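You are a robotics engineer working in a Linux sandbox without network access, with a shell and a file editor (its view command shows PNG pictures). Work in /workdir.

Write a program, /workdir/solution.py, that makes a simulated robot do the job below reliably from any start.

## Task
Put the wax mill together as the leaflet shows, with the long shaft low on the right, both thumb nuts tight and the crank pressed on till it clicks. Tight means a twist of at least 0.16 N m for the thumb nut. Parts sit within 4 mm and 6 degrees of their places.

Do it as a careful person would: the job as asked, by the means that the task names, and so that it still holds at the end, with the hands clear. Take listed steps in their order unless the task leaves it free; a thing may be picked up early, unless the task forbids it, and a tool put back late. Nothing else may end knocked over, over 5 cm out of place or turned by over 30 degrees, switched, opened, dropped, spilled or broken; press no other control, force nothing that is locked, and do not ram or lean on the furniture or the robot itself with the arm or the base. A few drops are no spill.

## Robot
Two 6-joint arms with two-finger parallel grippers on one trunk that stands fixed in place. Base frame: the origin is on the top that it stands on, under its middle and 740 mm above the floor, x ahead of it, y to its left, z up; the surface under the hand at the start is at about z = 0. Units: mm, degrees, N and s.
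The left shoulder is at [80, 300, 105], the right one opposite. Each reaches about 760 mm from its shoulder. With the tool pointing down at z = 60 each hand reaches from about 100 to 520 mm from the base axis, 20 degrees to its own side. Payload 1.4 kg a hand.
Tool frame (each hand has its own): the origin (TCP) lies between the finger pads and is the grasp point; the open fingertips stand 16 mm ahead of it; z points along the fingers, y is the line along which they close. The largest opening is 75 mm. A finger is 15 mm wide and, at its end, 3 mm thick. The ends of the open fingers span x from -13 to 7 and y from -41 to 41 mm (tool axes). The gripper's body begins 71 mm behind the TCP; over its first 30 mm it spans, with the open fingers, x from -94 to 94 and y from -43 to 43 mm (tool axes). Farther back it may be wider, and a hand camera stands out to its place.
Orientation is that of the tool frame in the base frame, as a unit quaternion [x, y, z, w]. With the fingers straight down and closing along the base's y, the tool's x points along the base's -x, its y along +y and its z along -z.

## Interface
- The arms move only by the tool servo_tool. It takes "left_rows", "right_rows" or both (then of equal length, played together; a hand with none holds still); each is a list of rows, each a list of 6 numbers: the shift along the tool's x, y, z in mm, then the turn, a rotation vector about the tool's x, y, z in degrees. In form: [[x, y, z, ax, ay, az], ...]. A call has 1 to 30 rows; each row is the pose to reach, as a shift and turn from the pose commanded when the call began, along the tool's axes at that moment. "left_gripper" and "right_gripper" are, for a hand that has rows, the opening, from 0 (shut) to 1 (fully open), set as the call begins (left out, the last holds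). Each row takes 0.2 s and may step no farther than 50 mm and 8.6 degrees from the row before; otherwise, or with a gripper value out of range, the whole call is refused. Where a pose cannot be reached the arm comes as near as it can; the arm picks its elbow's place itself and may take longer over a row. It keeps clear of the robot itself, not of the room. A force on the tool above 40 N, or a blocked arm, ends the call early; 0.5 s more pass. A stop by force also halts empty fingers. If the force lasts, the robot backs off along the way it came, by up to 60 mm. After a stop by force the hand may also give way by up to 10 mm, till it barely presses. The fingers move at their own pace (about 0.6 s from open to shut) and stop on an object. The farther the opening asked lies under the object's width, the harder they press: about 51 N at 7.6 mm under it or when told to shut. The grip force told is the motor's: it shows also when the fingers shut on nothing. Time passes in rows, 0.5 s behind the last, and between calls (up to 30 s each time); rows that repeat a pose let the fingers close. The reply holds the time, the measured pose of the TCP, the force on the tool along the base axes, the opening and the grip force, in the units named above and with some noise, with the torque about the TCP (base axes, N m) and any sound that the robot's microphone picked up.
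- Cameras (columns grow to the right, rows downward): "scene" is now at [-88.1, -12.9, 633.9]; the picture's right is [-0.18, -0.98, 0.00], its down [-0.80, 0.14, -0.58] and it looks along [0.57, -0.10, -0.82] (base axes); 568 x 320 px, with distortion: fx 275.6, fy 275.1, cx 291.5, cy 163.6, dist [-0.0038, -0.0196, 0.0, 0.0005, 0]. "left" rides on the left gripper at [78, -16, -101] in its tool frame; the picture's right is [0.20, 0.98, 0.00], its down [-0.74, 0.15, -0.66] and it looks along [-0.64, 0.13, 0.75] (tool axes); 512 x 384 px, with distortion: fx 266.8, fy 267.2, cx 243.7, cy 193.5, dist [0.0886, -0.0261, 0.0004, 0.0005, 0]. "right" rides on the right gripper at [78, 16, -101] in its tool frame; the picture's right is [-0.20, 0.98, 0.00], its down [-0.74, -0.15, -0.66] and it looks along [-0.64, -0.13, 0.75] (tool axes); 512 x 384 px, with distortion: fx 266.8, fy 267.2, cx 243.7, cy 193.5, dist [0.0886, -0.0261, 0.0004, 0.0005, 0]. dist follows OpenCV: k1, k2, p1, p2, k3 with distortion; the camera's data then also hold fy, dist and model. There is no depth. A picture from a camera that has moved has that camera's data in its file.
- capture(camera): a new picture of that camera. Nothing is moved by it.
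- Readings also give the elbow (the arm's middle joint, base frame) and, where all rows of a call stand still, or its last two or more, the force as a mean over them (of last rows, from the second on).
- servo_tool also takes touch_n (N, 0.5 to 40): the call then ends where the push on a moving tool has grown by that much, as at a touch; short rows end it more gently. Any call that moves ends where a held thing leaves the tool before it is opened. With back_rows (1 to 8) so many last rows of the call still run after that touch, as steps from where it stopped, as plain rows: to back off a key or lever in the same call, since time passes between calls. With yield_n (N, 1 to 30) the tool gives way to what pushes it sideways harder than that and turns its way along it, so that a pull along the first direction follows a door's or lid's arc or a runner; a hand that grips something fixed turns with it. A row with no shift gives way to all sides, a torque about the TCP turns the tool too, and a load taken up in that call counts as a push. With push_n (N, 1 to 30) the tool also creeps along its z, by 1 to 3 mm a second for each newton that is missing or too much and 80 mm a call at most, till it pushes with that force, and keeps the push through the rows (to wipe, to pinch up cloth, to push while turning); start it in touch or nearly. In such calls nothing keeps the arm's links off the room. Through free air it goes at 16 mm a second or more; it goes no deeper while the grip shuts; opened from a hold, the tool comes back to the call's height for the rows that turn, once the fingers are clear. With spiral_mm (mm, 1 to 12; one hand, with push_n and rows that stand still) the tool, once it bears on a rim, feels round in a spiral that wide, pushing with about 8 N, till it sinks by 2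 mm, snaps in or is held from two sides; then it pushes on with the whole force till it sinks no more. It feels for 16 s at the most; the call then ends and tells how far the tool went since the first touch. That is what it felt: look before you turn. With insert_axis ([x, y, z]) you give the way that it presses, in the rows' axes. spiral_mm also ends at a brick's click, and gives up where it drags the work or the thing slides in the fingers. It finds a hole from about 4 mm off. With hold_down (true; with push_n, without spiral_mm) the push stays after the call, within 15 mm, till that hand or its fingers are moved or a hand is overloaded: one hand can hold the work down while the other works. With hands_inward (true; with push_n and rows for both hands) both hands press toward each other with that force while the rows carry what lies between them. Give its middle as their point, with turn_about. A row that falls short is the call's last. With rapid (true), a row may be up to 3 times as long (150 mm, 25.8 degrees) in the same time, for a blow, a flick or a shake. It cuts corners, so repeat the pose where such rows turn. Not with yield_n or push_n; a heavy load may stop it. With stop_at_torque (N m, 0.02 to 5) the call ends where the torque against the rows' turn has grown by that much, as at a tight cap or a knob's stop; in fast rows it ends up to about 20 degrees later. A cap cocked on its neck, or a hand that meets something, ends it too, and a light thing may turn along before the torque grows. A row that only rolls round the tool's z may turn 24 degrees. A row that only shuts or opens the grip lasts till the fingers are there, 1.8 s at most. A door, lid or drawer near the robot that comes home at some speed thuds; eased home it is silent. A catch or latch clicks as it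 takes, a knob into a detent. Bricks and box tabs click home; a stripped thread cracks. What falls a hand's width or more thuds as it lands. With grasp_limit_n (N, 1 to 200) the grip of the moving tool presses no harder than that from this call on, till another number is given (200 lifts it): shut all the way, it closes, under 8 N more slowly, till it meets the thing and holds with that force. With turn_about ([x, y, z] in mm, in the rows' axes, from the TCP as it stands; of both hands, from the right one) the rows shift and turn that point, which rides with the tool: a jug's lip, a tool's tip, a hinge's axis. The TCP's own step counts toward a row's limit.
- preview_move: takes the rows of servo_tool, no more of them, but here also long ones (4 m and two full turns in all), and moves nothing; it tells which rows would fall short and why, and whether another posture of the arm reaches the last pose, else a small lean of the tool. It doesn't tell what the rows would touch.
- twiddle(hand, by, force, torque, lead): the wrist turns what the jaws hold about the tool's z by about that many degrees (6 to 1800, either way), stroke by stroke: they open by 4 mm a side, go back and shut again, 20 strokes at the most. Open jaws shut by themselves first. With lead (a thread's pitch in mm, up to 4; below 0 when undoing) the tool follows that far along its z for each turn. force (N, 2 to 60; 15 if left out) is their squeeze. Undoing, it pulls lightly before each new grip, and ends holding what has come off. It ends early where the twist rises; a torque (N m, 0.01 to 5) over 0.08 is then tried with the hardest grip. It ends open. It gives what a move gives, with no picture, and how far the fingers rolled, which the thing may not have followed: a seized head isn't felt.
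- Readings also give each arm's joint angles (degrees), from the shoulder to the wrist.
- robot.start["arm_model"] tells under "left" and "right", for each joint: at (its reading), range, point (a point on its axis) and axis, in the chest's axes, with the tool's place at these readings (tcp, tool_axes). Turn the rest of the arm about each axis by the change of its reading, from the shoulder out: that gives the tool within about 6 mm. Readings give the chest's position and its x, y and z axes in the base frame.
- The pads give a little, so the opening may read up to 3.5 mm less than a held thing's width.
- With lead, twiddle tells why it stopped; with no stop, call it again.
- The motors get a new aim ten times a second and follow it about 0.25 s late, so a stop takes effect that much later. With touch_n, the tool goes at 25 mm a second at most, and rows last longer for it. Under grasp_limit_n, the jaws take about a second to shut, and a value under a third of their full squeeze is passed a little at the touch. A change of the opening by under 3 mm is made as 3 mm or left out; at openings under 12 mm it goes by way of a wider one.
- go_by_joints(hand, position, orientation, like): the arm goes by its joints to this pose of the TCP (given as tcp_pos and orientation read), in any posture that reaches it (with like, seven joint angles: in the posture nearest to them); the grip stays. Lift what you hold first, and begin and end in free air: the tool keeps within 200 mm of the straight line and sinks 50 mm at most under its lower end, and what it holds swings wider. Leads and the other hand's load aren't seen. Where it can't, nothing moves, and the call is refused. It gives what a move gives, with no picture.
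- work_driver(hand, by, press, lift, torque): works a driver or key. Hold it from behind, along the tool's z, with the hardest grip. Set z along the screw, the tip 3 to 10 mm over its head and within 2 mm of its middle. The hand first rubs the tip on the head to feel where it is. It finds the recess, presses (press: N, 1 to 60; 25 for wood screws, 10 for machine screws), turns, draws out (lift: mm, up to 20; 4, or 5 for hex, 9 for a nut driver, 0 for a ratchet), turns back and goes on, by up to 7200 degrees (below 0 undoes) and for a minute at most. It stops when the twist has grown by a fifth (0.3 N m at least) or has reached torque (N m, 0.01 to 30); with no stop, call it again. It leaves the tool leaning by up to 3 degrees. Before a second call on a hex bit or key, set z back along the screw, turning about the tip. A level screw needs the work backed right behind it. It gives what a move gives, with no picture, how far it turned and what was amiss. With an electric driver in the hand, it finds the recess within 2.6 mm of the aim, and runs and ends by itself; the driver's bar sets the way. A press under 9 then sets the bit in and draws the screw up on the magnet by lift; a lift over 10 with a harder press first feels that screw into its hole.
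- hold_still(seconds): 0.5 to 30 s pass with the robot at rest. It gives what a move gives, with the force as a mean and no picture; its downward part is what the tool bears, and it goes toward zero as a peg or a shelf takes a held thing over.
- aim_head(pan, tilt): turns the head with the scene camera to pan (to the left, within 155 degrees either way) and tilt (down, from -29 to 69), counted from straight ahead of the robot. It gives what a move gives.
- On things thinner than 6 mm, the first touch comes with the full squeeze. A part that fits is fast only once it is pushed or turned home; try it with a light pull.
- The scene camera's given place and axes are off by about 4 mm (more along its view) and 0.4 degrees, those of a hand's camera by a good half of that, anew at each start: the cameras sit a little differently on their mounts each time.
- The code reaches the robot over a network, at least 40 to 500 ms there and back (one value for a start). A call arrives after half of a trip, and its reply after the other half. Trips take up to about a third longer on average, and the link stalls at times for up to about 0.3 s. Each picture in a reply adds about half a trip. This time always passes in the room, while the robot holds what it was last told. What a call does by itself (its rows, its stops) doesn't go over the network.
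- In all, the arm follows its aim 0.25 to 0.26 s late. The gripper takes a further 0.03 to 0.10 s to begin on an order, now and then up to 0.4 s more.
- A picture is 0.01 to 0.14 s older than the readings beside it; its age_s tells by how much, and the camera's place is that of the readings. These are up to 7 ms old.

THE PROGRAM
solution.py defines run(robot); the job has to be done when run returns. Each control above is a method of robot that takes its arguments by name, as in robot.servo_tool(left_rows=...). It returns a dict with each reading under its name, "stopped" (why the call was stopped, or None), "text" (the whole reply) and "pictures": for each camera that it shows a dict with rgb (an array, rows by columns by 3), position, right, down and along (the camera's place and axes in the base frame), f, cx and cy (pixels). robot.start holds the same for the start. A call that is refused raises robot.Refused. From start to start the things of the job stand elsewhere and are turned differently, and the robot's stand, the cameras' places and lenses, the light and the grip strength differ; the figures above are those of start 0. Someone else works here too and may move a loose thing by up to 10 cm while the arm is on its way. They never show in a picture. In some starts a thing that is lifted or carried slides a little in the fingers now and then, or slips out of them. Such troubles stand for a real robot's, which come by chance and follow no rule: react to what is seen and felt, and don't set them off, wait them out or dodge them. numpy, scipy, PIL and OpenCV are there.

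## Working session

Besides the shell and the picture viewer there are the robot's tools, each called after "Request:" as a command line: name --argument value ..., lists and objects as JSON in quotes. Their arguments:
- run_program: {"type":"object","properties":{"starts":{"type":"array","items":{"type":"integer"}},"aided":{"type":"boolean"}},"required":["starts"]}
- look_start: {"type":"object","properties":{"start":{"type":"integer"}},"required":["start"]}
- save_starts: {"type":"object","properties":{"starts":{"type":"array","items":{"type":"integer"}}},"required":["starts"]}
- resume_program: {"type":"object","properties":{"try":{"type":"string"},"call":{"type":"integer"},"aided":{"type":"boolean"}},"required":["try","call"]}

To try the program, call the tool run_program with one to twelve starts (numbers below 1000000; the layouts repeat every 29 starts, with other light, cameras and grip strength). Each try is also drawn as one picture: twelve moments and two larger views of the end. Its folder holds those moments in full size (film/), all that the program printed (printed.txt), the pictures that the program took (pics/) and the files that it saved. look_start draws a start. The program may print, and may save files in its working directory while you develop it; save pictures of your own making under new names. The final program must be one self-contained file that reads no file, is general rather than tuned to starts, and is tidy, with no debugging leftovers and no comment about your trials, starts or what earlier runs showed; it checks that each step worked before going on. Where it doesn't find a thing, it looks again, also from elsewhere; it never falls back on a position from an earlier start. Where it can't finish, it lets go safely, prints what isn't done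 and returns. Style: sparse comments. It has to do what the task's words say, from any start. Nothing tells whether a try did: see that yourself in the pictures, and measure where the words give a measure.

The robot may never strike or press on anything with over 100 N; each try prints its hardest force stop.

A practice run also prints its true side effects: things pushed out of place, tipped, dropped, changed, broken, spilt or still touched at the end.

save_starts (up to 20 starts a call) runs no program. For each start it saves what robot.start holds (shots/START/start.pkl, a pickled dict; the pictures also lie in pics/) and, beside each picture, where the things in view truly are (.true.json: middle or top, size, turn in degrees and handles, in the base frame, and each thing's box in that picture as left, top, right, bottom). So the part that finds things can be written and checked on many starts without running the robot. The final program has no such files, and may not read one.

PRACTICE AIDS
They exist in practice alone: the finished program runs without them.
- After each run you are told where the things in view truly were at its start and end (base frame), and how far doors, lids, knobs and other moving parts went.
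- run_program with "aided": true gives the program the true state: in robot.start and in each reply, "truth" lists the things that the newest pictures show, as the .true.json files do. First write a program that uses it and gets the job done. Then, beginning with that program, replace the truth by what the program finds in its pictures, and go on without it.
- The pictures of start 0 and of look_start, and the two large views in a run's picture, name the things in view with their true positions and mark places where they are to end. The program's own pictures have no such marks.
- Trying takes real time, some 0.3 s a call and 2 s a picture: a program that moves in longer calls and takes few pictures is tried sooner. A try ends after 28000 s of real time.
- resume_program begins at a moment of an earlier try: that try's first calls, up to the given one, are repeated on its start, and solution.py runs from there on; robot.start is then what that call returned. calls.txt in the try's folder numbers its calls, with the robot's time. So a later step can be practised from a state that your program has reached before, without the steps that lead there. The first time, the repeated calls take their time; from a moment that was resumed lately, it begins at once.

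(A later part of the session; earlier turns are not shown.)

```bash
cd /workdir; cat src/c_parts.py src/h_plan.py
```

```text
from b_shape import *


# ---------------------------------------------------------------- the parts, in the mill's axes (x away, y left)

CHEEK_Y, STUD_X, PIN_X = 71.0, 24.0, -67.0
BASE_TOP, SLOT_FOOT, BRACKET_TOP, CHEEK_TOP, STUD_TOP = 12.0, 82.0, 102.0, 165.0, 187.5
SHAFT_Z, BLOCK_Z, BRIDGE_Z, NUT_Z, SHOULDER_Y, HANDLE_X = 90.0, 142.0, 172.0, 180.0, -93.5, 57.7


def ring(radius, axis, at):
    return lathe([(radius, 0)], axis, at, 16)


def make_frame():
    prong = np.vstack([box((8.35, 40), (62, 80), (SLOT_FOOT, CHEEK_TOP - 4.5)), box((11.4, 37), (65, 77), [CHEEK_TOP])])
    side = [prism([(-52, BASE_TOP), (52, BASE_TOP), (40, SLOT_FOOT), (-40, SLOT_FOOT)], (62, 80), 1),
            prong, mirrored(prong, 0),
            prism([(-40, BRACKET_TOP), (-88, BRACKET_TOP), (-88, 95), (-40, 70)], (64, 78), 1)]
    rib = prism([(29.6, BASE_TOP), (36, BASE_TOP), (36, 19.5), (34, 19.5)], (-40, 40), 1)
    base = np.vstack([box((-59.3, 59.3), (-99.3, 99.3), (1.2, 10.3)), box((-57.8, 57.8), (-97.8, 97.8), (0, 11.8))])
    pieces = [("green", V) for V in [base, rib, mirrored(rib, 0), *side, *(mirrored(V, 1) for V in side)]]
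    for s in (1, -1):
        pieces += [("steel", lathe([(3.8, CHEEK_TOP), (3.8, STUD_TOP)], 2, (s * STUD_X, s * CHEEK_Y, 0))),
                   ("steel", lathe([(3, BRACKET_TOP), (3, 113), (1.2, 117)], 2, (PIN_X, s * CHEEK_Y, 0)))]
    return Shape(pieces)


def make_cradle():
    wall = [box((-70, 70), (63.6, 77.6), (3, 22))]
    wall += [box(x, (63.6, 77.6), (22, 36)) for x in ((-70, -54), (-36, 36), (54, 70))]
    return Shape([("wood", V) for V in [box((-69, 69), (-83.4, 83.4), (0, 3)), *wall, *(mirrored(V, 1) for V in wall)]])


def make_roller(long):
    pieces = [[(21.3, -56), (22, -55.3), (22, 55.3), (21.3, 56)], [(13, 56), (13, 59)], [(13, -56), (13, -59)],
              [(8, 59), (8, 81)], [(8, -59), (8, -81 - 12.5 * long)]]
    if long:
        pieces.append([(6, -93.5), (6, -106.5), (4.2, -109.5)])
    return Shape([("steel", lathe(p, 1)) for p in pieces])


def make_trough():
    side, end = box((26, 28.8), (-57.7, 57.7), (0, 46)), box((-26, 26), (54.9, 57.7), (0, 46))
    floor = box((-26, 26), (-54.9, 54.9), (0, 4))
    return Shape([("copper", V) for V in (side, mirrored(side, 0), end, mirrored(end, 1), floor)])


def make_block():
    flange = box((-12.75, 12.75), (9.65, 13.3), (6.1, 29.7))
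    core = np.vstack([box((-8.1, 8.1), (-9.65, 9.65), (2.8, 29.7)), box((-5.7, 5.7), (-9.65, 9.65), [0])])
    return Shape([("brass", V) for V in (flange, mirrored(flange, 1), core)])


def make_bridge():
    grip = np.vstack([box((-6.5, 6.5), (-29, 29), (7.8, 25.5)), box((-4.3, 4.3), (-26.8, 26.8), [27.7])])
    return Shape([("red", box((-34.8, 34.8), (-85.8, 85.8), (0, 7.8))), ("red", grip)],
                 [("red", ring(4.7, 2, (s * STUD_X, s * CHEEK_Y, 7.8)), EZ) for s in (1, -1)])


def make_board():
    return Shape([("brown", box((-23.85, 23.85), (-83.9, 83.9), (0, 11.7)))],
                 [("brown", ring(3.4, 2, (0, s * CHEEK_Y, 11.7)), EZ) for s in (1, -1)])


def make_nut():
    return Shape([("iron", lathe([(15, 5), (15, 17)], 2)), ("iron", lathe([(8.6, 0), (8.6, 5)], 2))],
                 [("iron", ring(4.2, 2, (0, 0, 17)), EZ)])


def make_crank():
    """Its origin is the mouth of the socket; the arm lies along x."""
    grip = lathe([(9.7, -24.8), (13, -31), (13, -70), (10.1, -74.8)], 1, (HANDLE_X, 0, 0))
    return Shape([("iron", lathe([(13, -24), (13, 0)], 1)), ("iron", box((10, 65), (-24, -18), (-7.7, 7.7))),
                  ("wood", grip)], [("iron", ring(7.6, 1, (0, 0, 0)), EY)])


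def make_fingers(opening):
    layers = [box((7, -3.5), (0, 2.2), [15]), box((7, -29), (1.4, 6.6), [-13]), box((7, -62), (3.2, 23), [-49]),
              box((7, -94), (3.6, 24), (-58, -69))]
    return [("finger", (np.vstack(pair) + EY * opening / 2) * [1, s, 1])
            for s in (1, -1) for pair in zip(layers, layers[1:])]


def plain(*pieces):
    return Shape([("robot", V) for V in pieces])


def make_hand(side):
    camera = box((-11, 11), (-11, 11), (-11, 11)) @ (rot(-EZ * side * 11.5) @ rot(-EY * 41)).T + (92.5, -side * 19, -118)
    stalk = np.r_[box([-20], (-side * 2, -side * 14), (-131, -120)), box([86], (-side * 13, -side * 23), (-129, -118))]
    return plain(PALM.corners, lathe([(31, -96), (31, -195)], 2, (-44, 0, 0), 8), stalk, camera)


SHAPES = dict(frame=make_frame(), cradle=make_cradle(), trough=make_trough(), long=make_roller(True),
              short=make_roller(False), block=make_block(), bridge=make_bridge(), board=make_board(), nut=make_nut(),
              crank=make_crank(), leaflet=Shape([("paper", prism([(-96, 0), (42, 265), (96, 0)], (-210, 210), 1))]))
IN_CRADLE = dict(long=pose((-45, 0, 30)), short=pose((45, 0, 30)))
SHAPES["rack"] = Shape(SHAPES["cradle"].pieces + [(name, apply(T, V)) for kind, T in IN_CRADLE.items()
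                                                  for name, V in SHAPES[kind].pieces])
FINGERS = [Shape(make_fingers(0)[:3]), Shape(make_fingers(0)[3:])]
OPEN_FINGERS = Shape([make_fingers(75)[k] for k in (0, 1, 3, 4)])
SHAPES["tips"] = OPEN_FINGERS
PALM = plain(box((-92, 7), (-41, 41), (-96, -68)))
HAND = {hand: make_hand(side) for hand, side in zip(HANDS, (1, -1))}
LINKS = [plain(box((-36, 36), (-36, 36), (-30, 200)), box((-45, 45), (-54, 54), (190, 305))),
         plain(prism([(-35, -30), (35, -30), (33, 280), (-33, 280), (-85, 0)], (-38, 38), 1)),
         plain(box((-48, 48), (-36, 36), (0, 105)))]
ARM_FOOT = plain(box((-38, 38), (-102, 102), (0, 5)), lathe([(39, 0), (39, 60), (48, 75), (48, 140)], 2, n=12))
HEAD_POLE = plain(lathe([(58, 0), (58, 30)], 2, n=10), np.r_[box((-40, 40), (-40, 40), [30]), box((-190, -115), (-30, 30), [520])])


def fingers(opening):
    return [(FINGERS[0], pose((0, opening / 2, 0))), (FINGERS[1], pose((0, -opening / 2, 0)))]


# The sides that a part may lie on, as its axis that then points up, the proper one first.
SIDES = dict(block=(EZ, EX, EY, -EZ), nut=(EZ, EX, -EZ), trough=(EZ, EY, EX, -EZ), crank=(EZ, -EZ))
ROUND = dict(long=EY, short=EY, nut=EZ)


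def lowest(kind, T):
    return apply(T, SHAPES[kind].corners)[:, 2].min()


def lying(kind, up=EZ):
    """The pose of a part that lies with one axis up and its middle over the origin."""
    shape = SHAPES[kind]
    T = pose(R=rot(90 * (np.cross(up, EZ) if up[2] == 0 else EX * (1 - up[2]))))
    return shifted(T, -np.r_[apply(T, (shape.low + shape.high) / 2)[:2], lowest(kind, T)])


def on_table(kind, T):
    """The nearest pose in which a part rests on the table."""
    up, axis = T[2, :3], ROUND.get(kind, np.zeros(3))
    side = up * (1 - axis) if axis.any() and abs(up @ axis) < 0.7 else up * (np.abs(up) == np.abs(up).max())
    for _ in range(3):
        T = turned(T, np.degrees(np.cross(T[:3, :3] @ side / norm(side), EZ)), T[:3, 3])
    return shifted(T, -EZ * lowest(kind, T))
from g_motion import *


# ---------------------------------------------------------------- choosing grasps

@dataclasses.dataclass
class Grasp:
    T: np.ndarray
    width: float
    opening: float
    cost: float
    firm: bool

    @property
    def release(self):
        return max(self.width + 8, 27)


def grasps(width, pads, yaws, pitches, cost=0.0, rolls=(0,), gap=24, firm=True, back=8):
    """Grasps that put the middle of the fingers' ends at the pad points; only firm ones serve for fitting."""
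    return [Grasp(pose(p, tool_axes(yaw, pitch, roll)) @ pose(-back * EZ), width, min(width + gap, 75),
                  cost + norm(np.subtract(p, np.mean(pads, 0))) / 12
                  + (min(abs(pitch - 20), 45) + abs(wrap(roll, 90))) / 10, firm)
            for p in pads for yaw in yaws for pitch in pitches for roll in rolls]


def row(x, ys, z):
    return [(x, y, z) for y in ys]


PITCHES, ANY_PITCH, ALL_ROUND = range(0, 46, 5), range(-35, 56, 10), np.arange(-180, 180, 7.5)
GRASPS = dict(
    trough=grasps(3, row(-27.5, range(-16, 17, 4), 37), [90, -90], range(15, 46, 5))
    + grasps(58, row(0, (-32, -16, 0, 16, 32), 35), [90], ANY_PITCH, firm=False)
    + grasps(3, [(-8, 56.5, 35), (0, 56.5, 35)], [0, 180], range(20, 46, 5), 4, firm=False)
    + grasps(58, [(0, 40, 23), (0, 40, 10), (0, 40, 36)], [90], ALL_ROUND, 5, firm=False, back=4)
    + grasps(46, [(20, 46, 23)], [0], ALL_ROUND, 5, (-90, 90), firm=False, back=0),
    long=grasps(44, row(0, range(-18, 19, 6), -4), [-90, 90], PITCHES),
    short=grasps(44, row(0, range(-18, 19, 6), -4), [90], PITCHES),
    block=grasps(27, [(0, 0, 25)], [0], PITCHES)
    + grasps(27, [(0, 0, 20)], [0], ANY_PITCH, 3, (-12, 0, 12), 16, False)
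    + grasps(27, [(0, 0, 18)], [0], ALL_ROUND, 5, firm=False, back=12)
    + grasps(26, [(0, 8, 19)], [90], ALL_ROUND, 5, gap=18, firm=False, back=10),
    bridge=grasps(13.6, row(0, (-8, 0, 8), 20), [90], PITCHES) + grasps(59, [(0, 0, 20)], [0], PITCHES, 3),
    board=grasps(48, row(0, range(-48, 49, 8), 11), [90], PITCHES)
    + grasps(48, row(0, range(-70, 71, 14), 12), [90], [*ANY_PITCH, 40, 50], 4, (-6, 0, 6), 15, False),
    nut=grasps(30, [(0, 0, 14.5)], [0], PITCHES)
    + grasps(30, [(0, 0, 12.5)], [0], ANY_PITCH, 3, (-10, 0, 10), 14, False)
    + grasps(30, [(0, 0, 16)], [0], ANY_PITCH, 5, (-20, 20), 14, False)
    + grasps(30, [(0, 0, 10)], [0], ALL_ROUND, 5, firm=False, back=11),
    crank=grasps(26, row(HANDLE_X, (-50, -42), 0), [90], PITCHES, rolls=(-15, 0, 15, 165, 180, 195), back=9)
    + grasps(26, row(HANDLE_X, (-50, -42), 0), [90, -90], ANY_PITCH, 2, (-20, 0, 20, 160, 180, 200), firm=False, back=10)
    + grasps(6, [(30, -21, 0)], [0, 180], ANY_PITCH, 3, (0, 180), firm=False, back=11))
HALF_TURN, ROLLED = spins(2, [0, 180]), spins(1, np.arange(0, 360, 10))
SYMMETRIES = dict(trough=HALF_TURN, long=ROLLED, short=np.r_[ROLLED, ROLLED @ HALF_TURN[1]], block=HALF_TURN,
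                  bridge=HALF_TURN, board=HALF_TURN, nut=spins(2, np.arange(0, 360, 10)), crank=np.eye(4)[None])


@dataclasses.dataclass
class Approach:
    """The poses that a part passes on its way in, and the shifts by which the opened hand may leave."""
    stops: np.ndarray
    exits: list
    frame: Thing = None
    cost: float = 0.0

    @property
    def way(self):
        return self.frame.T @ self.stops if self.frame else self.stops


@dataclasses.dataclass
class Plan:
    arm: Arm
    grasp: Grasp
    picked: np.ndarray
    approach: Approach


STANDOFF, LIFT = pose(-50 * EZ), pose(30 * EZ)


def cheapest(costs, count):
    """The indices of the least finite costs, in order."""
    order = np.argsort(costs, None)[:count]
    return zip(*np.unravel_index(order[np.isfinite(costs.ravel()[order])], costs.shape))


def best_of(costs, extra, count):
    """The best index and its further cost, which is slow to work out; None if there is none."""
    found, least, further, since = None, np.inf, np.inf, 0
    for index in cheapest(costs, count):
        since += found is not None
        if costs[index] >= least or since > 25:
            break
        more = extra(*index)
        if costs[index] + more < least:
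            found, least, further = index, costs[index] + more, more
    return found, further


def crowding(slack, least=1.0):
    return 9 * max(0.0, 1 / max(slack, 0.3) - 0.4) if slack > least else np.inf


class Planner(Mover):
    @staticmethod
    def slack(arm, stops, opening, bodies):
        """The least clearance on a straight way."""
        q, room = backward(arm.base, np.array([stops[0], *lines(stops, 8)]))
        points, least = hand_points(arm, opening), 3.5 if room.min() > 1 else -9.0
        for k in range(min(4, len(q))):
            if least > 0:
                least = min(least, clearance(arm, q[::-1][k::4], points, bodies, 12).min())
        return least

    def pick_cost(self, arm, thing, T, grasp):
        tool, bodies, least = T @ grasp.T, self.obstacles(arm, [thing]), 3.0
        for stops, opening, others, bonus in (([tool], grasp.opening, [(thing.shape, T)], 0.4),
                                              ([tool @ STANDOFF, tool @ pose(-14 * EZ)], grasp.opening, [], -1),
                                              ([tool, LIFT @ tool], grasp.width, [], 0.4)):
            if least > 1:
                least = min(least, bonus + self.slack(arm, stops, opening, bodies + others))
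        return crowding(least)

    def exit_from(self, arm, thing, tool, opening, exits):
        """The freest of the ways out, with its clearance."""
        bodies, ways = self.obstacles(arm, [thing]), []
        for shifts in exits:
            stops = [shifted(tool, v) for v in shifts] if shifts else [tool @ STANDOFF]
            ways.append((self.slack(arm, [tool, *stops], opening, bodies), stops))
            if ways[-1][0] > 1.5:
                break
        return max(ways, key=lambda way: way[0])

    def put_cost(self, arm, thing, approach, grasp):
        tools, needed = approach.way @ grasp.T, 0.1 if thing.hand else 1.0
        least = self.slack(arm, tools, grasp.width, self.obstacles(arm, [thing]))
        if least > needed:
            least = min(least, 0.7 + self.exit_from(arm, thing, tools[-1], grasp.release - 2, approach.exits)[0])
        return crowding(least, needed)

    @staticmethod
    def table_costs(arm, tools):
        """How hard tool poses at the table are to come to and to leave; infinite out of reach."""
        cost, down = np.full(tools.shape[:-2], np.inf), tools[..., 2, 2] < -0.55
        q, room = backward(arm.base, np.stack([tools[down], tools[down] @ STANDOFF, LIFT @ tools[down]]))
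        room = room.min(0)
        cost[down] = np.where(room > 3, 30 / np.maximum(room, 1) + np.abs(q[0, :, 5]) / 60, np.inf)
        return cost + 8 * np.abs(tools[..., 2, 1])

    @staticmethod
    def mill_costs(arm, tools, approaches, least):
        q, room = backward(arm.base, np.array([a.way for a in approaches]) @ tools[:, None, None])
        room = room.min(-1)
        cost = 40 / np.maximum(room, 1) + np.abs(q[..., -1, 5]) / 60 + [a.cost for a in approaches]
        return np.where(room > least, cost, np.inf)

    def approaches(self, kind, side):
        """The ways into the mill for a part; side tells the left one of a pair from the right one."""
        out, up, stroke = [None], [[45 * EZ]], []
        if kind == "trough":
            ways = [([(x, 0, z + tilt / 2) for x, z in ((-135, 24), (0, 24), (0, BASE_TOP))], rot(-EY * tilt), tilt / 5)
                    for tilt in (4, 8, 12, 16)]
            exits = [[(-7, 0, 27), (-125, 0, 27)], [(-2, 0, 28), (-125, 0, 28)]]
        elif kind in ("long", "short"):
            ways = [([(0, 0, 205), (0, 0, 177), (0, 0, SHAFT_Z + 44 * (kind == "short"))], None, 0)]
            exits = [[(110 if kind == "long" else 70) * EZ], *out]
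        elif kind == "block":
            ways, exits = [([(0, side * CHEEK_Y, z) for z in (190, 169, BLOCK_Z + 3)], None, 0)], up + out
        elif kind == "bridge":
            ways, exits = [([(0, 0, z) for z in (205, STUD_TOP + 3, BRIDGE_Z)], None, 0)], out + up
        elif kind == "nut":
            ways = [([(side * STUD_X, side * CHEEK_Y, z) for z in (208, STUD_TOP + 3, STUD_TOP - 2)], None, 0)]
            exits, stroke = out + up, spins(2, [-50, -100])
        elif kind == "board":
            ways = [([(PIN_X - 30, 0, 137), (PIN_X, 0, 121), (PIN_X, 0, 111)], rot(-EY * tilt), tilt / 3)
                    for tilt in (10, 13, 16, 19, 22)]
            exits = [[(-8, 0, 22), (-60, 0, 36)]]
        else:
            ways = [([(0, SHOULDER_Y - y, SHAFT_Z) for y in (45, 19, 0)], rot(EY * spin), abs(spin - 90) / 30)
                    for spin in range(-60, 241, 10)]
            exits = out
        ways = [([pose(p, R) for p in stops] + [pose(stops[-1]) @ T for T in stroke], cost) for stops, R, cost in ways]
        return [Approach(np.array(stops) @ S, exits, self.frame, cost) for stops, cost in ways for S in SYMMETRIES[kind]]

    def resting_places(self, thing, up):
        """Poses on free table where a part may be laid down, with a cost for each."""
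        bodies = [(t.shape, t.T) for t in self.things if t is not thing and t.hand is None] + self.fixtures
        turn = 360 if thing.kind in ("crank", "long") or up[2] == 0 else 1 if thing.kind == "nut" else 180
        places = np.array([flat(x, y, 0, yaw) for x in range(130, 450, 35) for y in range(-420, 421, 35)
                           for yaw in range(0, turn, 30)]) @ lying(thing.kind, up)
        X = (skin(thing.shape, 30) @ places[:, :3, :3].swapaxes(1, 2) + places[:, None, :3, 3]).reshape(-1, 3)
        room = np.min([shape.distance(apply(inv(T), X), 60.0) for shape, T in bodies], 0)
        room = room.reshape(len(places), -1).min(1)
        cost = 160 / np.maximum(room, 1) + norm(places[:, :2, 3] - self.place(thing)[:2, 3], axis=1) / 150
        return places[room > 25], cost[room > 25]

    def plan(self, thing, side=None):
        """A plan that fits the part; else, or without a side, one that lays it down to be gripped anew."""
        options, turns = GRASPS[thing.kind], SYMMETRIES[thing.kind]
        if thing.hand:
            options = [dataclasses.replace(thing.grasp, T=inv(thing.T))] + options
        approaches, poses = self.approaches(thing.kind, side or 1), self.place(thing) @ turns
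        tools, own, firm = (np.array([getattr(g, key) for g in options]) for key in ("T", "cost", "firm"))
        pick = np.array([self.table_costs(arm, poses @ tools[:, None]) for arm in self.arms])
        put = np.full((2, len(options), len(approaches)), np.inf)
        if side:
            put[:, firm] = [self.mill_costs(arm, tools[firm], approaches, 1 if thing.hand else 4) for arm in self.arms]
        if thing.hand:
            pick[:] = np.inf
            pick[self.arms.index(thing.hand), 0, 0] = 0

        @functools.cache
        def picked(a, g):
            if thing.hand:
                return poses[0], 0
            k, cost = best_of(pick[a, g], lambda k: self.pick_cost(self.arms[a], thing, poses[k], options[g]), 36)
            return k and poses[k], cost

        @functools.cache
        def fitted(a, g):
            k, cost = best_of(put[a, g], lambda k: self.put_cost(self.arms[a], thing, approaches[k], options[g]), 24)
            return k and approaches[k[0]], cost

        def both(a, g):
            return picked(a, g)[1] + fitted(a, g)[1] if np.isfinite(picked(a, g)[1]) else np.inf

        def some(costs, check):
            """A few grasps of each arm that pass the check, with their costs."""
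            found = [(a, g) for a in (0, 1) for g in itertools.islice(
                (g for g, in cheapest(own + costs[a].min(1), 400) if np.isfinite(check(a, g)[1])), 8)]
            return [(self.arms[a], options[g], check(a, g)[0], own[g] + costs[a, g].min() + check(a, g)[1])
                    for a, g in found]

        direct = best_of(own + pick.min(2) + put.min(2), both, 250)[0]
        if direct:
            return Plan(self.arms[direct[0]], options[direct[1]], picked(*direct)[0], fitted(*direct)[0])
        firsts, ups = some(pick, picked), SIDES.get(thing.kind, [EZ])
        for up in ups:
            from_above = (up @ turns[:, :3, :3] @ tools[:, :3, 2].T).min(0) < -0.55
            seconds = some(np.where(from_above[:, None], put, np.inf), fitted)
            if plan := firsts and seconds and self.plan_stopover(thing, up, firsts, seconds):
                return plan
        for up in ups[:len(ups) if thing.hand else np.argmax([(poses[:, 2, :3] @ up).max() for up in ups]) + 1]:
            if plan := firsts and self.plan_stopover(thing, up, firsts, []):
                return plan
        raise Trouble(f"no grasp was found for the {thing.kind}")

    def plan_stopover(self, thing, up, firsts, seconds):
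        """Lays a part down with one of the first grasps where one of the second ones can take it."""
        turns = SYMMETRIES[thing.kind]
        places, spot = self.resting_places(thing, up)
        places = places[:, None] @ turns[::3 if len(turns) > 2 else 1]
        down, again = (np.array([self.table_costs(arm, places @ grasp.T) + cost for arm, grasp, _, cost in legs])
                       for legs in (firsts, seconds))

        def hop(i, p):
            P = places[p, down[i, p].argmin()]
            return Approach(np.array([LIFT @ P, pose(4 * EZ) @ P, P]), [None])

        def extra(i, j, p):
            cost = self.put_cost(firsts[i][0], thing, hop(i, p), firsts[i][1])
            if seconds and np.isfinite(cost):
                cost += self.pick_cost(seconds[j][0], thing, places[p, again[j, p].argmin()], seconds[j][1])
            return cost

        found = best_of(down.min(2)[:, None] + (1.5 * again.min(2) if seconds else 0) + spot, extra, 300)[0]
        return found and Plan(*firsts[found[0]][:3], hop(found[0], found[2]))
```

```bash
cd /workdir; cat dev/exp1.py dev/harness.py
```

```text
from harness import *
class Exp(Dev):
    mode=''
    def approaches(s,kind,side):
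        A=super().approaches(kind,side)
        return [a for a in A if a.cost>6] if kind=='board' and not any(t.fitted for t in s.of_kind('bridge')) else A
    def twist_now(s,thing,arm):
        r=arm.true()[:3,3]-s.place(thing)[:3,3]
        return round(arm.torque[2]+np.cross(r,arm.force)[2]/1000,3)
    def caught(s,thing):
        arm=thing.hand; low=arm.true(); m=s.miss(thing,s.side)
        s.press(arm,pose(7*EZ)@low); s.tell('pull rise %.1f'%(arm.true()-low)[2,3],'F',arm.force,'miss',m[:3])
        ok=(arm.true()-low)[2,3]<3.5
        if ok or norm(m[:2])<1.5:
            s.press(arm,low if ok else pose(-3*EZ)@low); return True
        return False
    def creep(s,thing,arm,height,limit,most):
        a0=s.stroke_angle(thing); out=[]; arm.aim=arm.read; T0=arm.true(); c=s.place(thing)[:3,3]
        for d in np.arange(2,most+1,2):
            if a0+d>112: break
            T=turned(T0,-d*EZ,c); r=s.play(arm,[T,T,T],pressing=True); M=s.twist_now(thing,arm)
            out.append('%d/%.1f:%.2f'%(d,s.stroke_angle(thing)-a0,M))
            if 'heard' in r['text']: out.append('HEARD'); s.cracked=True; break
            if M>limit: break
        s.say('creep from %.0f'%a0,' '.join(out)); return s.twist_now(thing,arm)
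    def turn_nut(s,thing,arm,height,side,count):
        if count>=30: s.grip(arm,0,grasp_limit_n=HARDEST)
        r=s.play(arm,s.stroke(thing,height-.5,0,STROKE)[1:],pressing=True,stop_at_torque=TIGHT); M=s.twist_now(thing,arm)
        s.say('stroke',count,'h %.1f'%height,'angle %.0f'%s.stroke_angle(thing),'M',M,'F',arm.force,'g',arm.squeeze,r['stopped'])
        if not r['stopped']: return False
        s.call('hold_still',seconds=.5); s.tell('stop at stroke',count,'h %.1f angle %.0f'%(height,s.stroke_angle(thing)),'M',M,s.twist_now(thing,arm))
        M=s.creep(thing,arm,height,.3,12)
        if 'strip' in s.mode and side==-1 and M>.15:
            s.cracked=False
            for _ in range(5):
                s.grip(arm,0,grasp_limit_n=HARDEST); s.tell('strip M',s.creep(thing,arm,height,3,60))
                if s.cracked: break
                s.run_free(arm,[arm.true()]*3+list(s.stroke(thing,height,s.stroke_angle(thing),0)),opening=44)
                s.look_at_mill(arm)
            return True
        return M>.15
    def insert(s,thing,approach):
        if 'spiral' in s.mode and thing.kind in('bridge','board'):
            thing.T=inv(thing.hand.true())@pose((2.2,1.5,0))@s.place(thing); s.carry(thing,approach.way[1]); s.carry(thing,approach.way[1])
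            s.feel_in(thing,approach); s.inspect(thing.hand,True); s.tell('felt in, short %.1f'%s.shortfall(thing,approach))
            if s.shortfall(thing,approach)<3: return
            s.press(thing.hand,approach.way[1]@inv(thing.T)); s.align(thing,approach,1)
        super().insert(thing,approach)
    def crank_extra(s,thing,approach):
        arm=thing.hand; s.tell('crank on, short %.1f'%s.shortfall(thing,approach),'F',arm.force,'clicks',s.clicks)
        if 'handle' in s.mode:
            for y in (7,11,15,19):
                if s.clicks: break
                r=s.press(arm,pose(y*EY)@approach.way[2]@inv(thing.T),step=2); s.inspect(arm,True)
                s.tell('handle push',y,'short %.1f'%s.shortfall(thing,approach),'F',arm.force)
                if r['stopped']: break
            s.press(arm,pose(3*EY)@approach.way[2]@inv(thing.T))
    def fit(s,kind,side):
        super().fit(kind,side)
        if kind=='nut' and side==-1:
            s.side=1; s.tighten(max(s.of_kind('nut'),key=lambda t:t.T[1,3]),1,None); s.side=-1
EARLY=[('board',1),('long',1),('crank',1),('short',1),('block',1),('block',-1),('bridge',1),('nut',1),('nut',-1)]
MODES={0:('',STEPS),2:('handle',STEPS),5:('',STEPS),10:('handle',STEPS),11:('',STEPS),18:('handle',STEPS),3:('',STEPS),4:('spiral',STEPS),
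       7:('strip',STEPS[1:]),14:('strip handle',STEPS[1:]),16:('spiral',EARLY),13:('handle',EARLY)}
def go(robot,wrap=lambda c:c,n=None):
    Exp.mode,steps=MODES[start_number(robot) if n is None else n]; print('mode',Exp.mode)
    main(robot,steps=steps,cls=wrap(Exp))
import sys, os, pickle, time, traceback, glob
sys.path[:0]=['/workdir/src','/workdir/dev','/workdir/tmp']
import importlib
from k_job import *
import k_job
from viz import overlay, truth_pose
np.set_printoptions(linewidth=200,suppress=True,precision=1)
from viz import NAMED
NAME={id(v):k for k,v in NAMED.items()}
def _named(k): return NAMED[k]
Shape.__reduce__=lambda s:(_named,(NAME[id(s)],))
class Tap:
    limit=1150
    def __init__(s,robot,n=0):
        s.robot=robot; s.start=robot.start; s.Refused=robot.Refused; s.n=n; s.t=robot.start['time_s']; s.truth=robot.start.get('truth'); s.out=open('calls.log','w')
    def __getattr__(s,name):
        def f(**k):
            if s.t>s.limit: raise TimeoutError
            try: r=getattr(s.robot,name)(**k)
            except s.Refused as e:
                print('REFUSED',name,e); raise
            s.n+=1; s.t=r.get('time_s',s.t); s.truth=r.get('truth',s.truth); s.last=r
            h=[h for h in HANDS if h+'_rows' in k or k.get('hand')==h]
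            line='%d %.1f %s '%(s.n,s.t,name)+' '.join('%s=%s'%(a,len(b) if a.endswith('rows') and a!='back_rows' else np.round(b,2) if not isinstance(b,str) else b) for a,b in k.items())
            for x in h: line+=' | %s F%s M%s o%.1f g%.0f'%(r[x+'_tcp_pos'],r[x+'_force'],r[x+'_wrist_torque'],r[x+'_opening'],r[x+'_gripper_force'])
            extra=[l for l in r['text'].split('\n') if l and 'joints allow' not in l and not any(l.startswith(p) for p in('time_s','left_','right_','chest','head pan','truth','stops so far'))]
            s.out.write(line+' '+' '.join(extra)[:400]+'\n'); s.out.flush()
            if r.get('stopped') or 'heard' in r['text']: print('  !',s.n,' '.join(extra)[:110])
            return r
        return f
class Dev(Job):
    view=None; verbose=True; side=1; step=0
    def log(s,*a):
        with open('log.txt','a') as f: print(*a,file=f)
    def say(s,*a): s.log('[%d %.0fs]'%(s.robot.n,s.robot.t),*a)
    def tell(s,*a): s.say(*a); print('[%d %.0fs]'%(s.robot.n,s.robot.t),*a,flush=True)
    def flush(s):
        v=s.view
        if v is None: return
        s.view=None
        os.makedirs('ov',exist_ok=True)
        pickle.dump(dict(pic=v.pic,eye=v.eye.hand,items=[(t.kind,T) for t,T in v.drawn.items()],others=[(t.kind,T) for t,T in v.all],white=s.white.get(v.eye),truth=v.truth,state=v.state,label=v.label,prior=v.prior),open('ov/%04d.pkl'%v.n,'wb'))
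    def shot(s,eye,picture):
        s.flush(); v=super().shot(eye,picture); v.drawn={}; v.truth=s.robot.truth; v.n=s.robot.n; v.pic=picture; v.label=''; v.prior=[]; s.view=v
        v.state=pickle.dumps({k:x for k,x in s.__dict__.items() if k not in('robot','view')})
        v.all=[(t,s.seen_from(v,t,eye.errors)) for t in s.things]
        return v
    def match(s,view,thing,others=None):
        m=super().match(view,thing,others); m['thing']=thing; m['view']=view
        m['T0']=s.seen_from(view,thing,view.eye.errors)
        if thing is not s.trial:
            view.prior.append((thing.kind,m['T0'],m['before'],m['share'],[(NAME[id(a)],T) for a,T in (s.in_view(view,thing) if others is None else others) if id(a) in NAME]))
            if m['length']>0: view.label+=' %s%d'%(thing.kind[:3],100*m['share'])
        return m
    def accept(s,m):
        super().accept(m); v=m['view']; t=m['thing']
        v.drawn[t]=s.seen_from(v,t,v.eye.errors)
        if s.verbose: s.log('    %d %s %s sh%.2f len%d d%s sd%s'%(v.n,v.eye.hand[0],t.kind,m['share'],m['length'],m['d'],np.sqrt(np.diag(m['after']))))
    def add(s,kind,T,view):
        n=len(s.things); super().add(kind,T,view); s.say('add',kind,T[:2,3],round(yaw_of(T)),'up',T[2,:3],len(s.things)>n)
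    def plan(s,thing,side=None):
        p=super().plan(thing,side); g=p.grasp.T; w=p.approach.way[2]
        s.say('plan',thing.kind,p.arm.hand,'w',p.grasp.width,'pad',apply(g,8*EZ),'z',g[:3,2].round(2).tolist(),'final c%.1f'%p.approach.cost if p.approach.frame else 'hop %s'%w[:2,3])
        return p
    def inspect(s,arm,*a,**k):
        t=arm.load; r=super().inspect(arm,*a,**k); P=inv(s.frame.T)@s.place(t)
        s.say('held',t.kind,'at',P[:3,3],'miss',s.miss(t,s.side)[3:],'TRUE',s.true_of(t)); return r
    def true_of(s,t):
        tr=s.robot.truth
        if not tr: return ''
        tr=tr['things'] if isinstance(tr,dict) else tr
        c=apply(s.place(t),(t.shape.low+t.shape.high)/2)
        near=[x for x in tr if truth_pose(x)[0]==t.kind]
        if not near: return '-'
        x=min(near,key=lambda x:norm(c-x['centre'])); F=s.frame.T[:3,3]; F0=np.array([round((F[0]+2)/50)*50-2,round(F[1]/50)*50,0])
        return '%s yaw %s tilt %s err %s'%(np.array(x['centre'])-F0,x['yaw'],x['tilt'],(c-F)-(np.array(x['centre'])-F0))
    def track(s,view,t,*a):
        r=super().track(view,t,*a)
        if not t.hand and t.placed: s.say('check',t.kind,r,s.miss(t,s.side),'TRUE',s.true_of(t))
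        return r
    def poke(s,t,*a):
        s.tell('poke',t.kind,s.miss(t,s.side)); arm=super().poke(t,*a); s.say('poked with',arm.hand,arm.true()[:3,2].round(2).tolist()); return arm
    def report(s,e): s.tell('TROUBLE',e,[f.name for f in traceback.extract_tb(e.__traceback__)][2:][-4:])
    def bring(s,thing,approach): super().bring(thing,approach); s.checkpoint('at_%s%d'%(thing.kind,s.side),thing=thing,approach=approach)
    def checkpoint(s,name,**extra):
        s.flush(); d={k:v for k,v in s.__dict__.items() if k!='robot'}
        pickle.dump((d,s.robot.n,dict(extra,step=s.step)),open('ck_%s.pkl'%name,'wb')); s.say('CHECKPOINT',name)
def load(robot,path,cls=Dev):
    d,n,extra=pickle.load(open(path,'rb'))
    job=cls.__new__(cls); job.__dict__.update(d); job.robot=Tap(robot,n)
    return job,extra
def main(robot,resume=None,steps=STEPS,then=None,cls=Dev,first=None):
    job=None
    try:
        if resume:
            job,extra=load(robot,resume,cls); start=extra['step']
            if first: first(job,extra); start+=1
        else:
            job=cls(Tap(robot)); start=0
            if not job.persist(job.survey): return
            if job.missing(): job.tell('missing',job.missing())
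        for i in range(start,len(steps)):
            job.step=i; job.checkpoint(str(i)); job.side=steps[i][1]; job.say('STEP',steps[i])
            if not job.persist(job.fit,*steps[i]): job.tell('GAVE UP',steps[i]); break
            t=min((t for t in job.of_kind(steps[i][0]) if t.fitted),key=lambda t:norm(job.miss(t,job.side)[:3]))
            job.say('miss',t.kind,job.miss(t,job.side))
        job.checkpoint('end')
        if then: then(job)
        job.persist(lambda:[job.park(a) for a in job.arms])
    except Trouble as e: print('TROUBLE',e,[f.name for f in traceback.extract_tb(e.__traceback__)][1:])
    except Exception: traceback.print_exc(file=sys.stdout,limit=-3)
    if job: job.flush(); job.tell('end')

def replay(run,n):
    """world state before picture n of a run, and that picture's view"""
    d=pickle.load(open(glob.glob('/workdir/runs/%s*/ov/%04d.pkl'%(run,n))[0],'rb'))
    W=Job.__new__(Job); W.__dict__.update(pickle.loads(d['state']))
    eye=W.head if d['eye']=='scene' else W.arms[HANDS.index(d['eye'])]
    return W,W.shot(eye,d['pic']),d

def which(robot,*paths):
    """the checkpoint whose readings match those that the program starts with"""
    def err(p):
        d=pickle.load(open(p,'rb'))[0]
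        return sum(norm(a.read[:3,3]-robot.start[a.hand+'_tcp_pos']) for a in d['arms'])
    ps=[q for p in paths for q in glob.glob('/workdir/runs/'+p)]
    p=min(ps,key=err); print('resume',p[14:],round(err(p),1)); return p
def start_number(robot):
    def err(p): return norm(np.subtract(pickle.load(open(p,'rb'))['pictures']['scene']['position'],robot.start['pictures']['scene']['position']))
    p=min(glob.glob('/workdir/shots/*/start.pkl'),key=err)
    return int(p.split('/')[-2]) if err(p)<.3 else None
```

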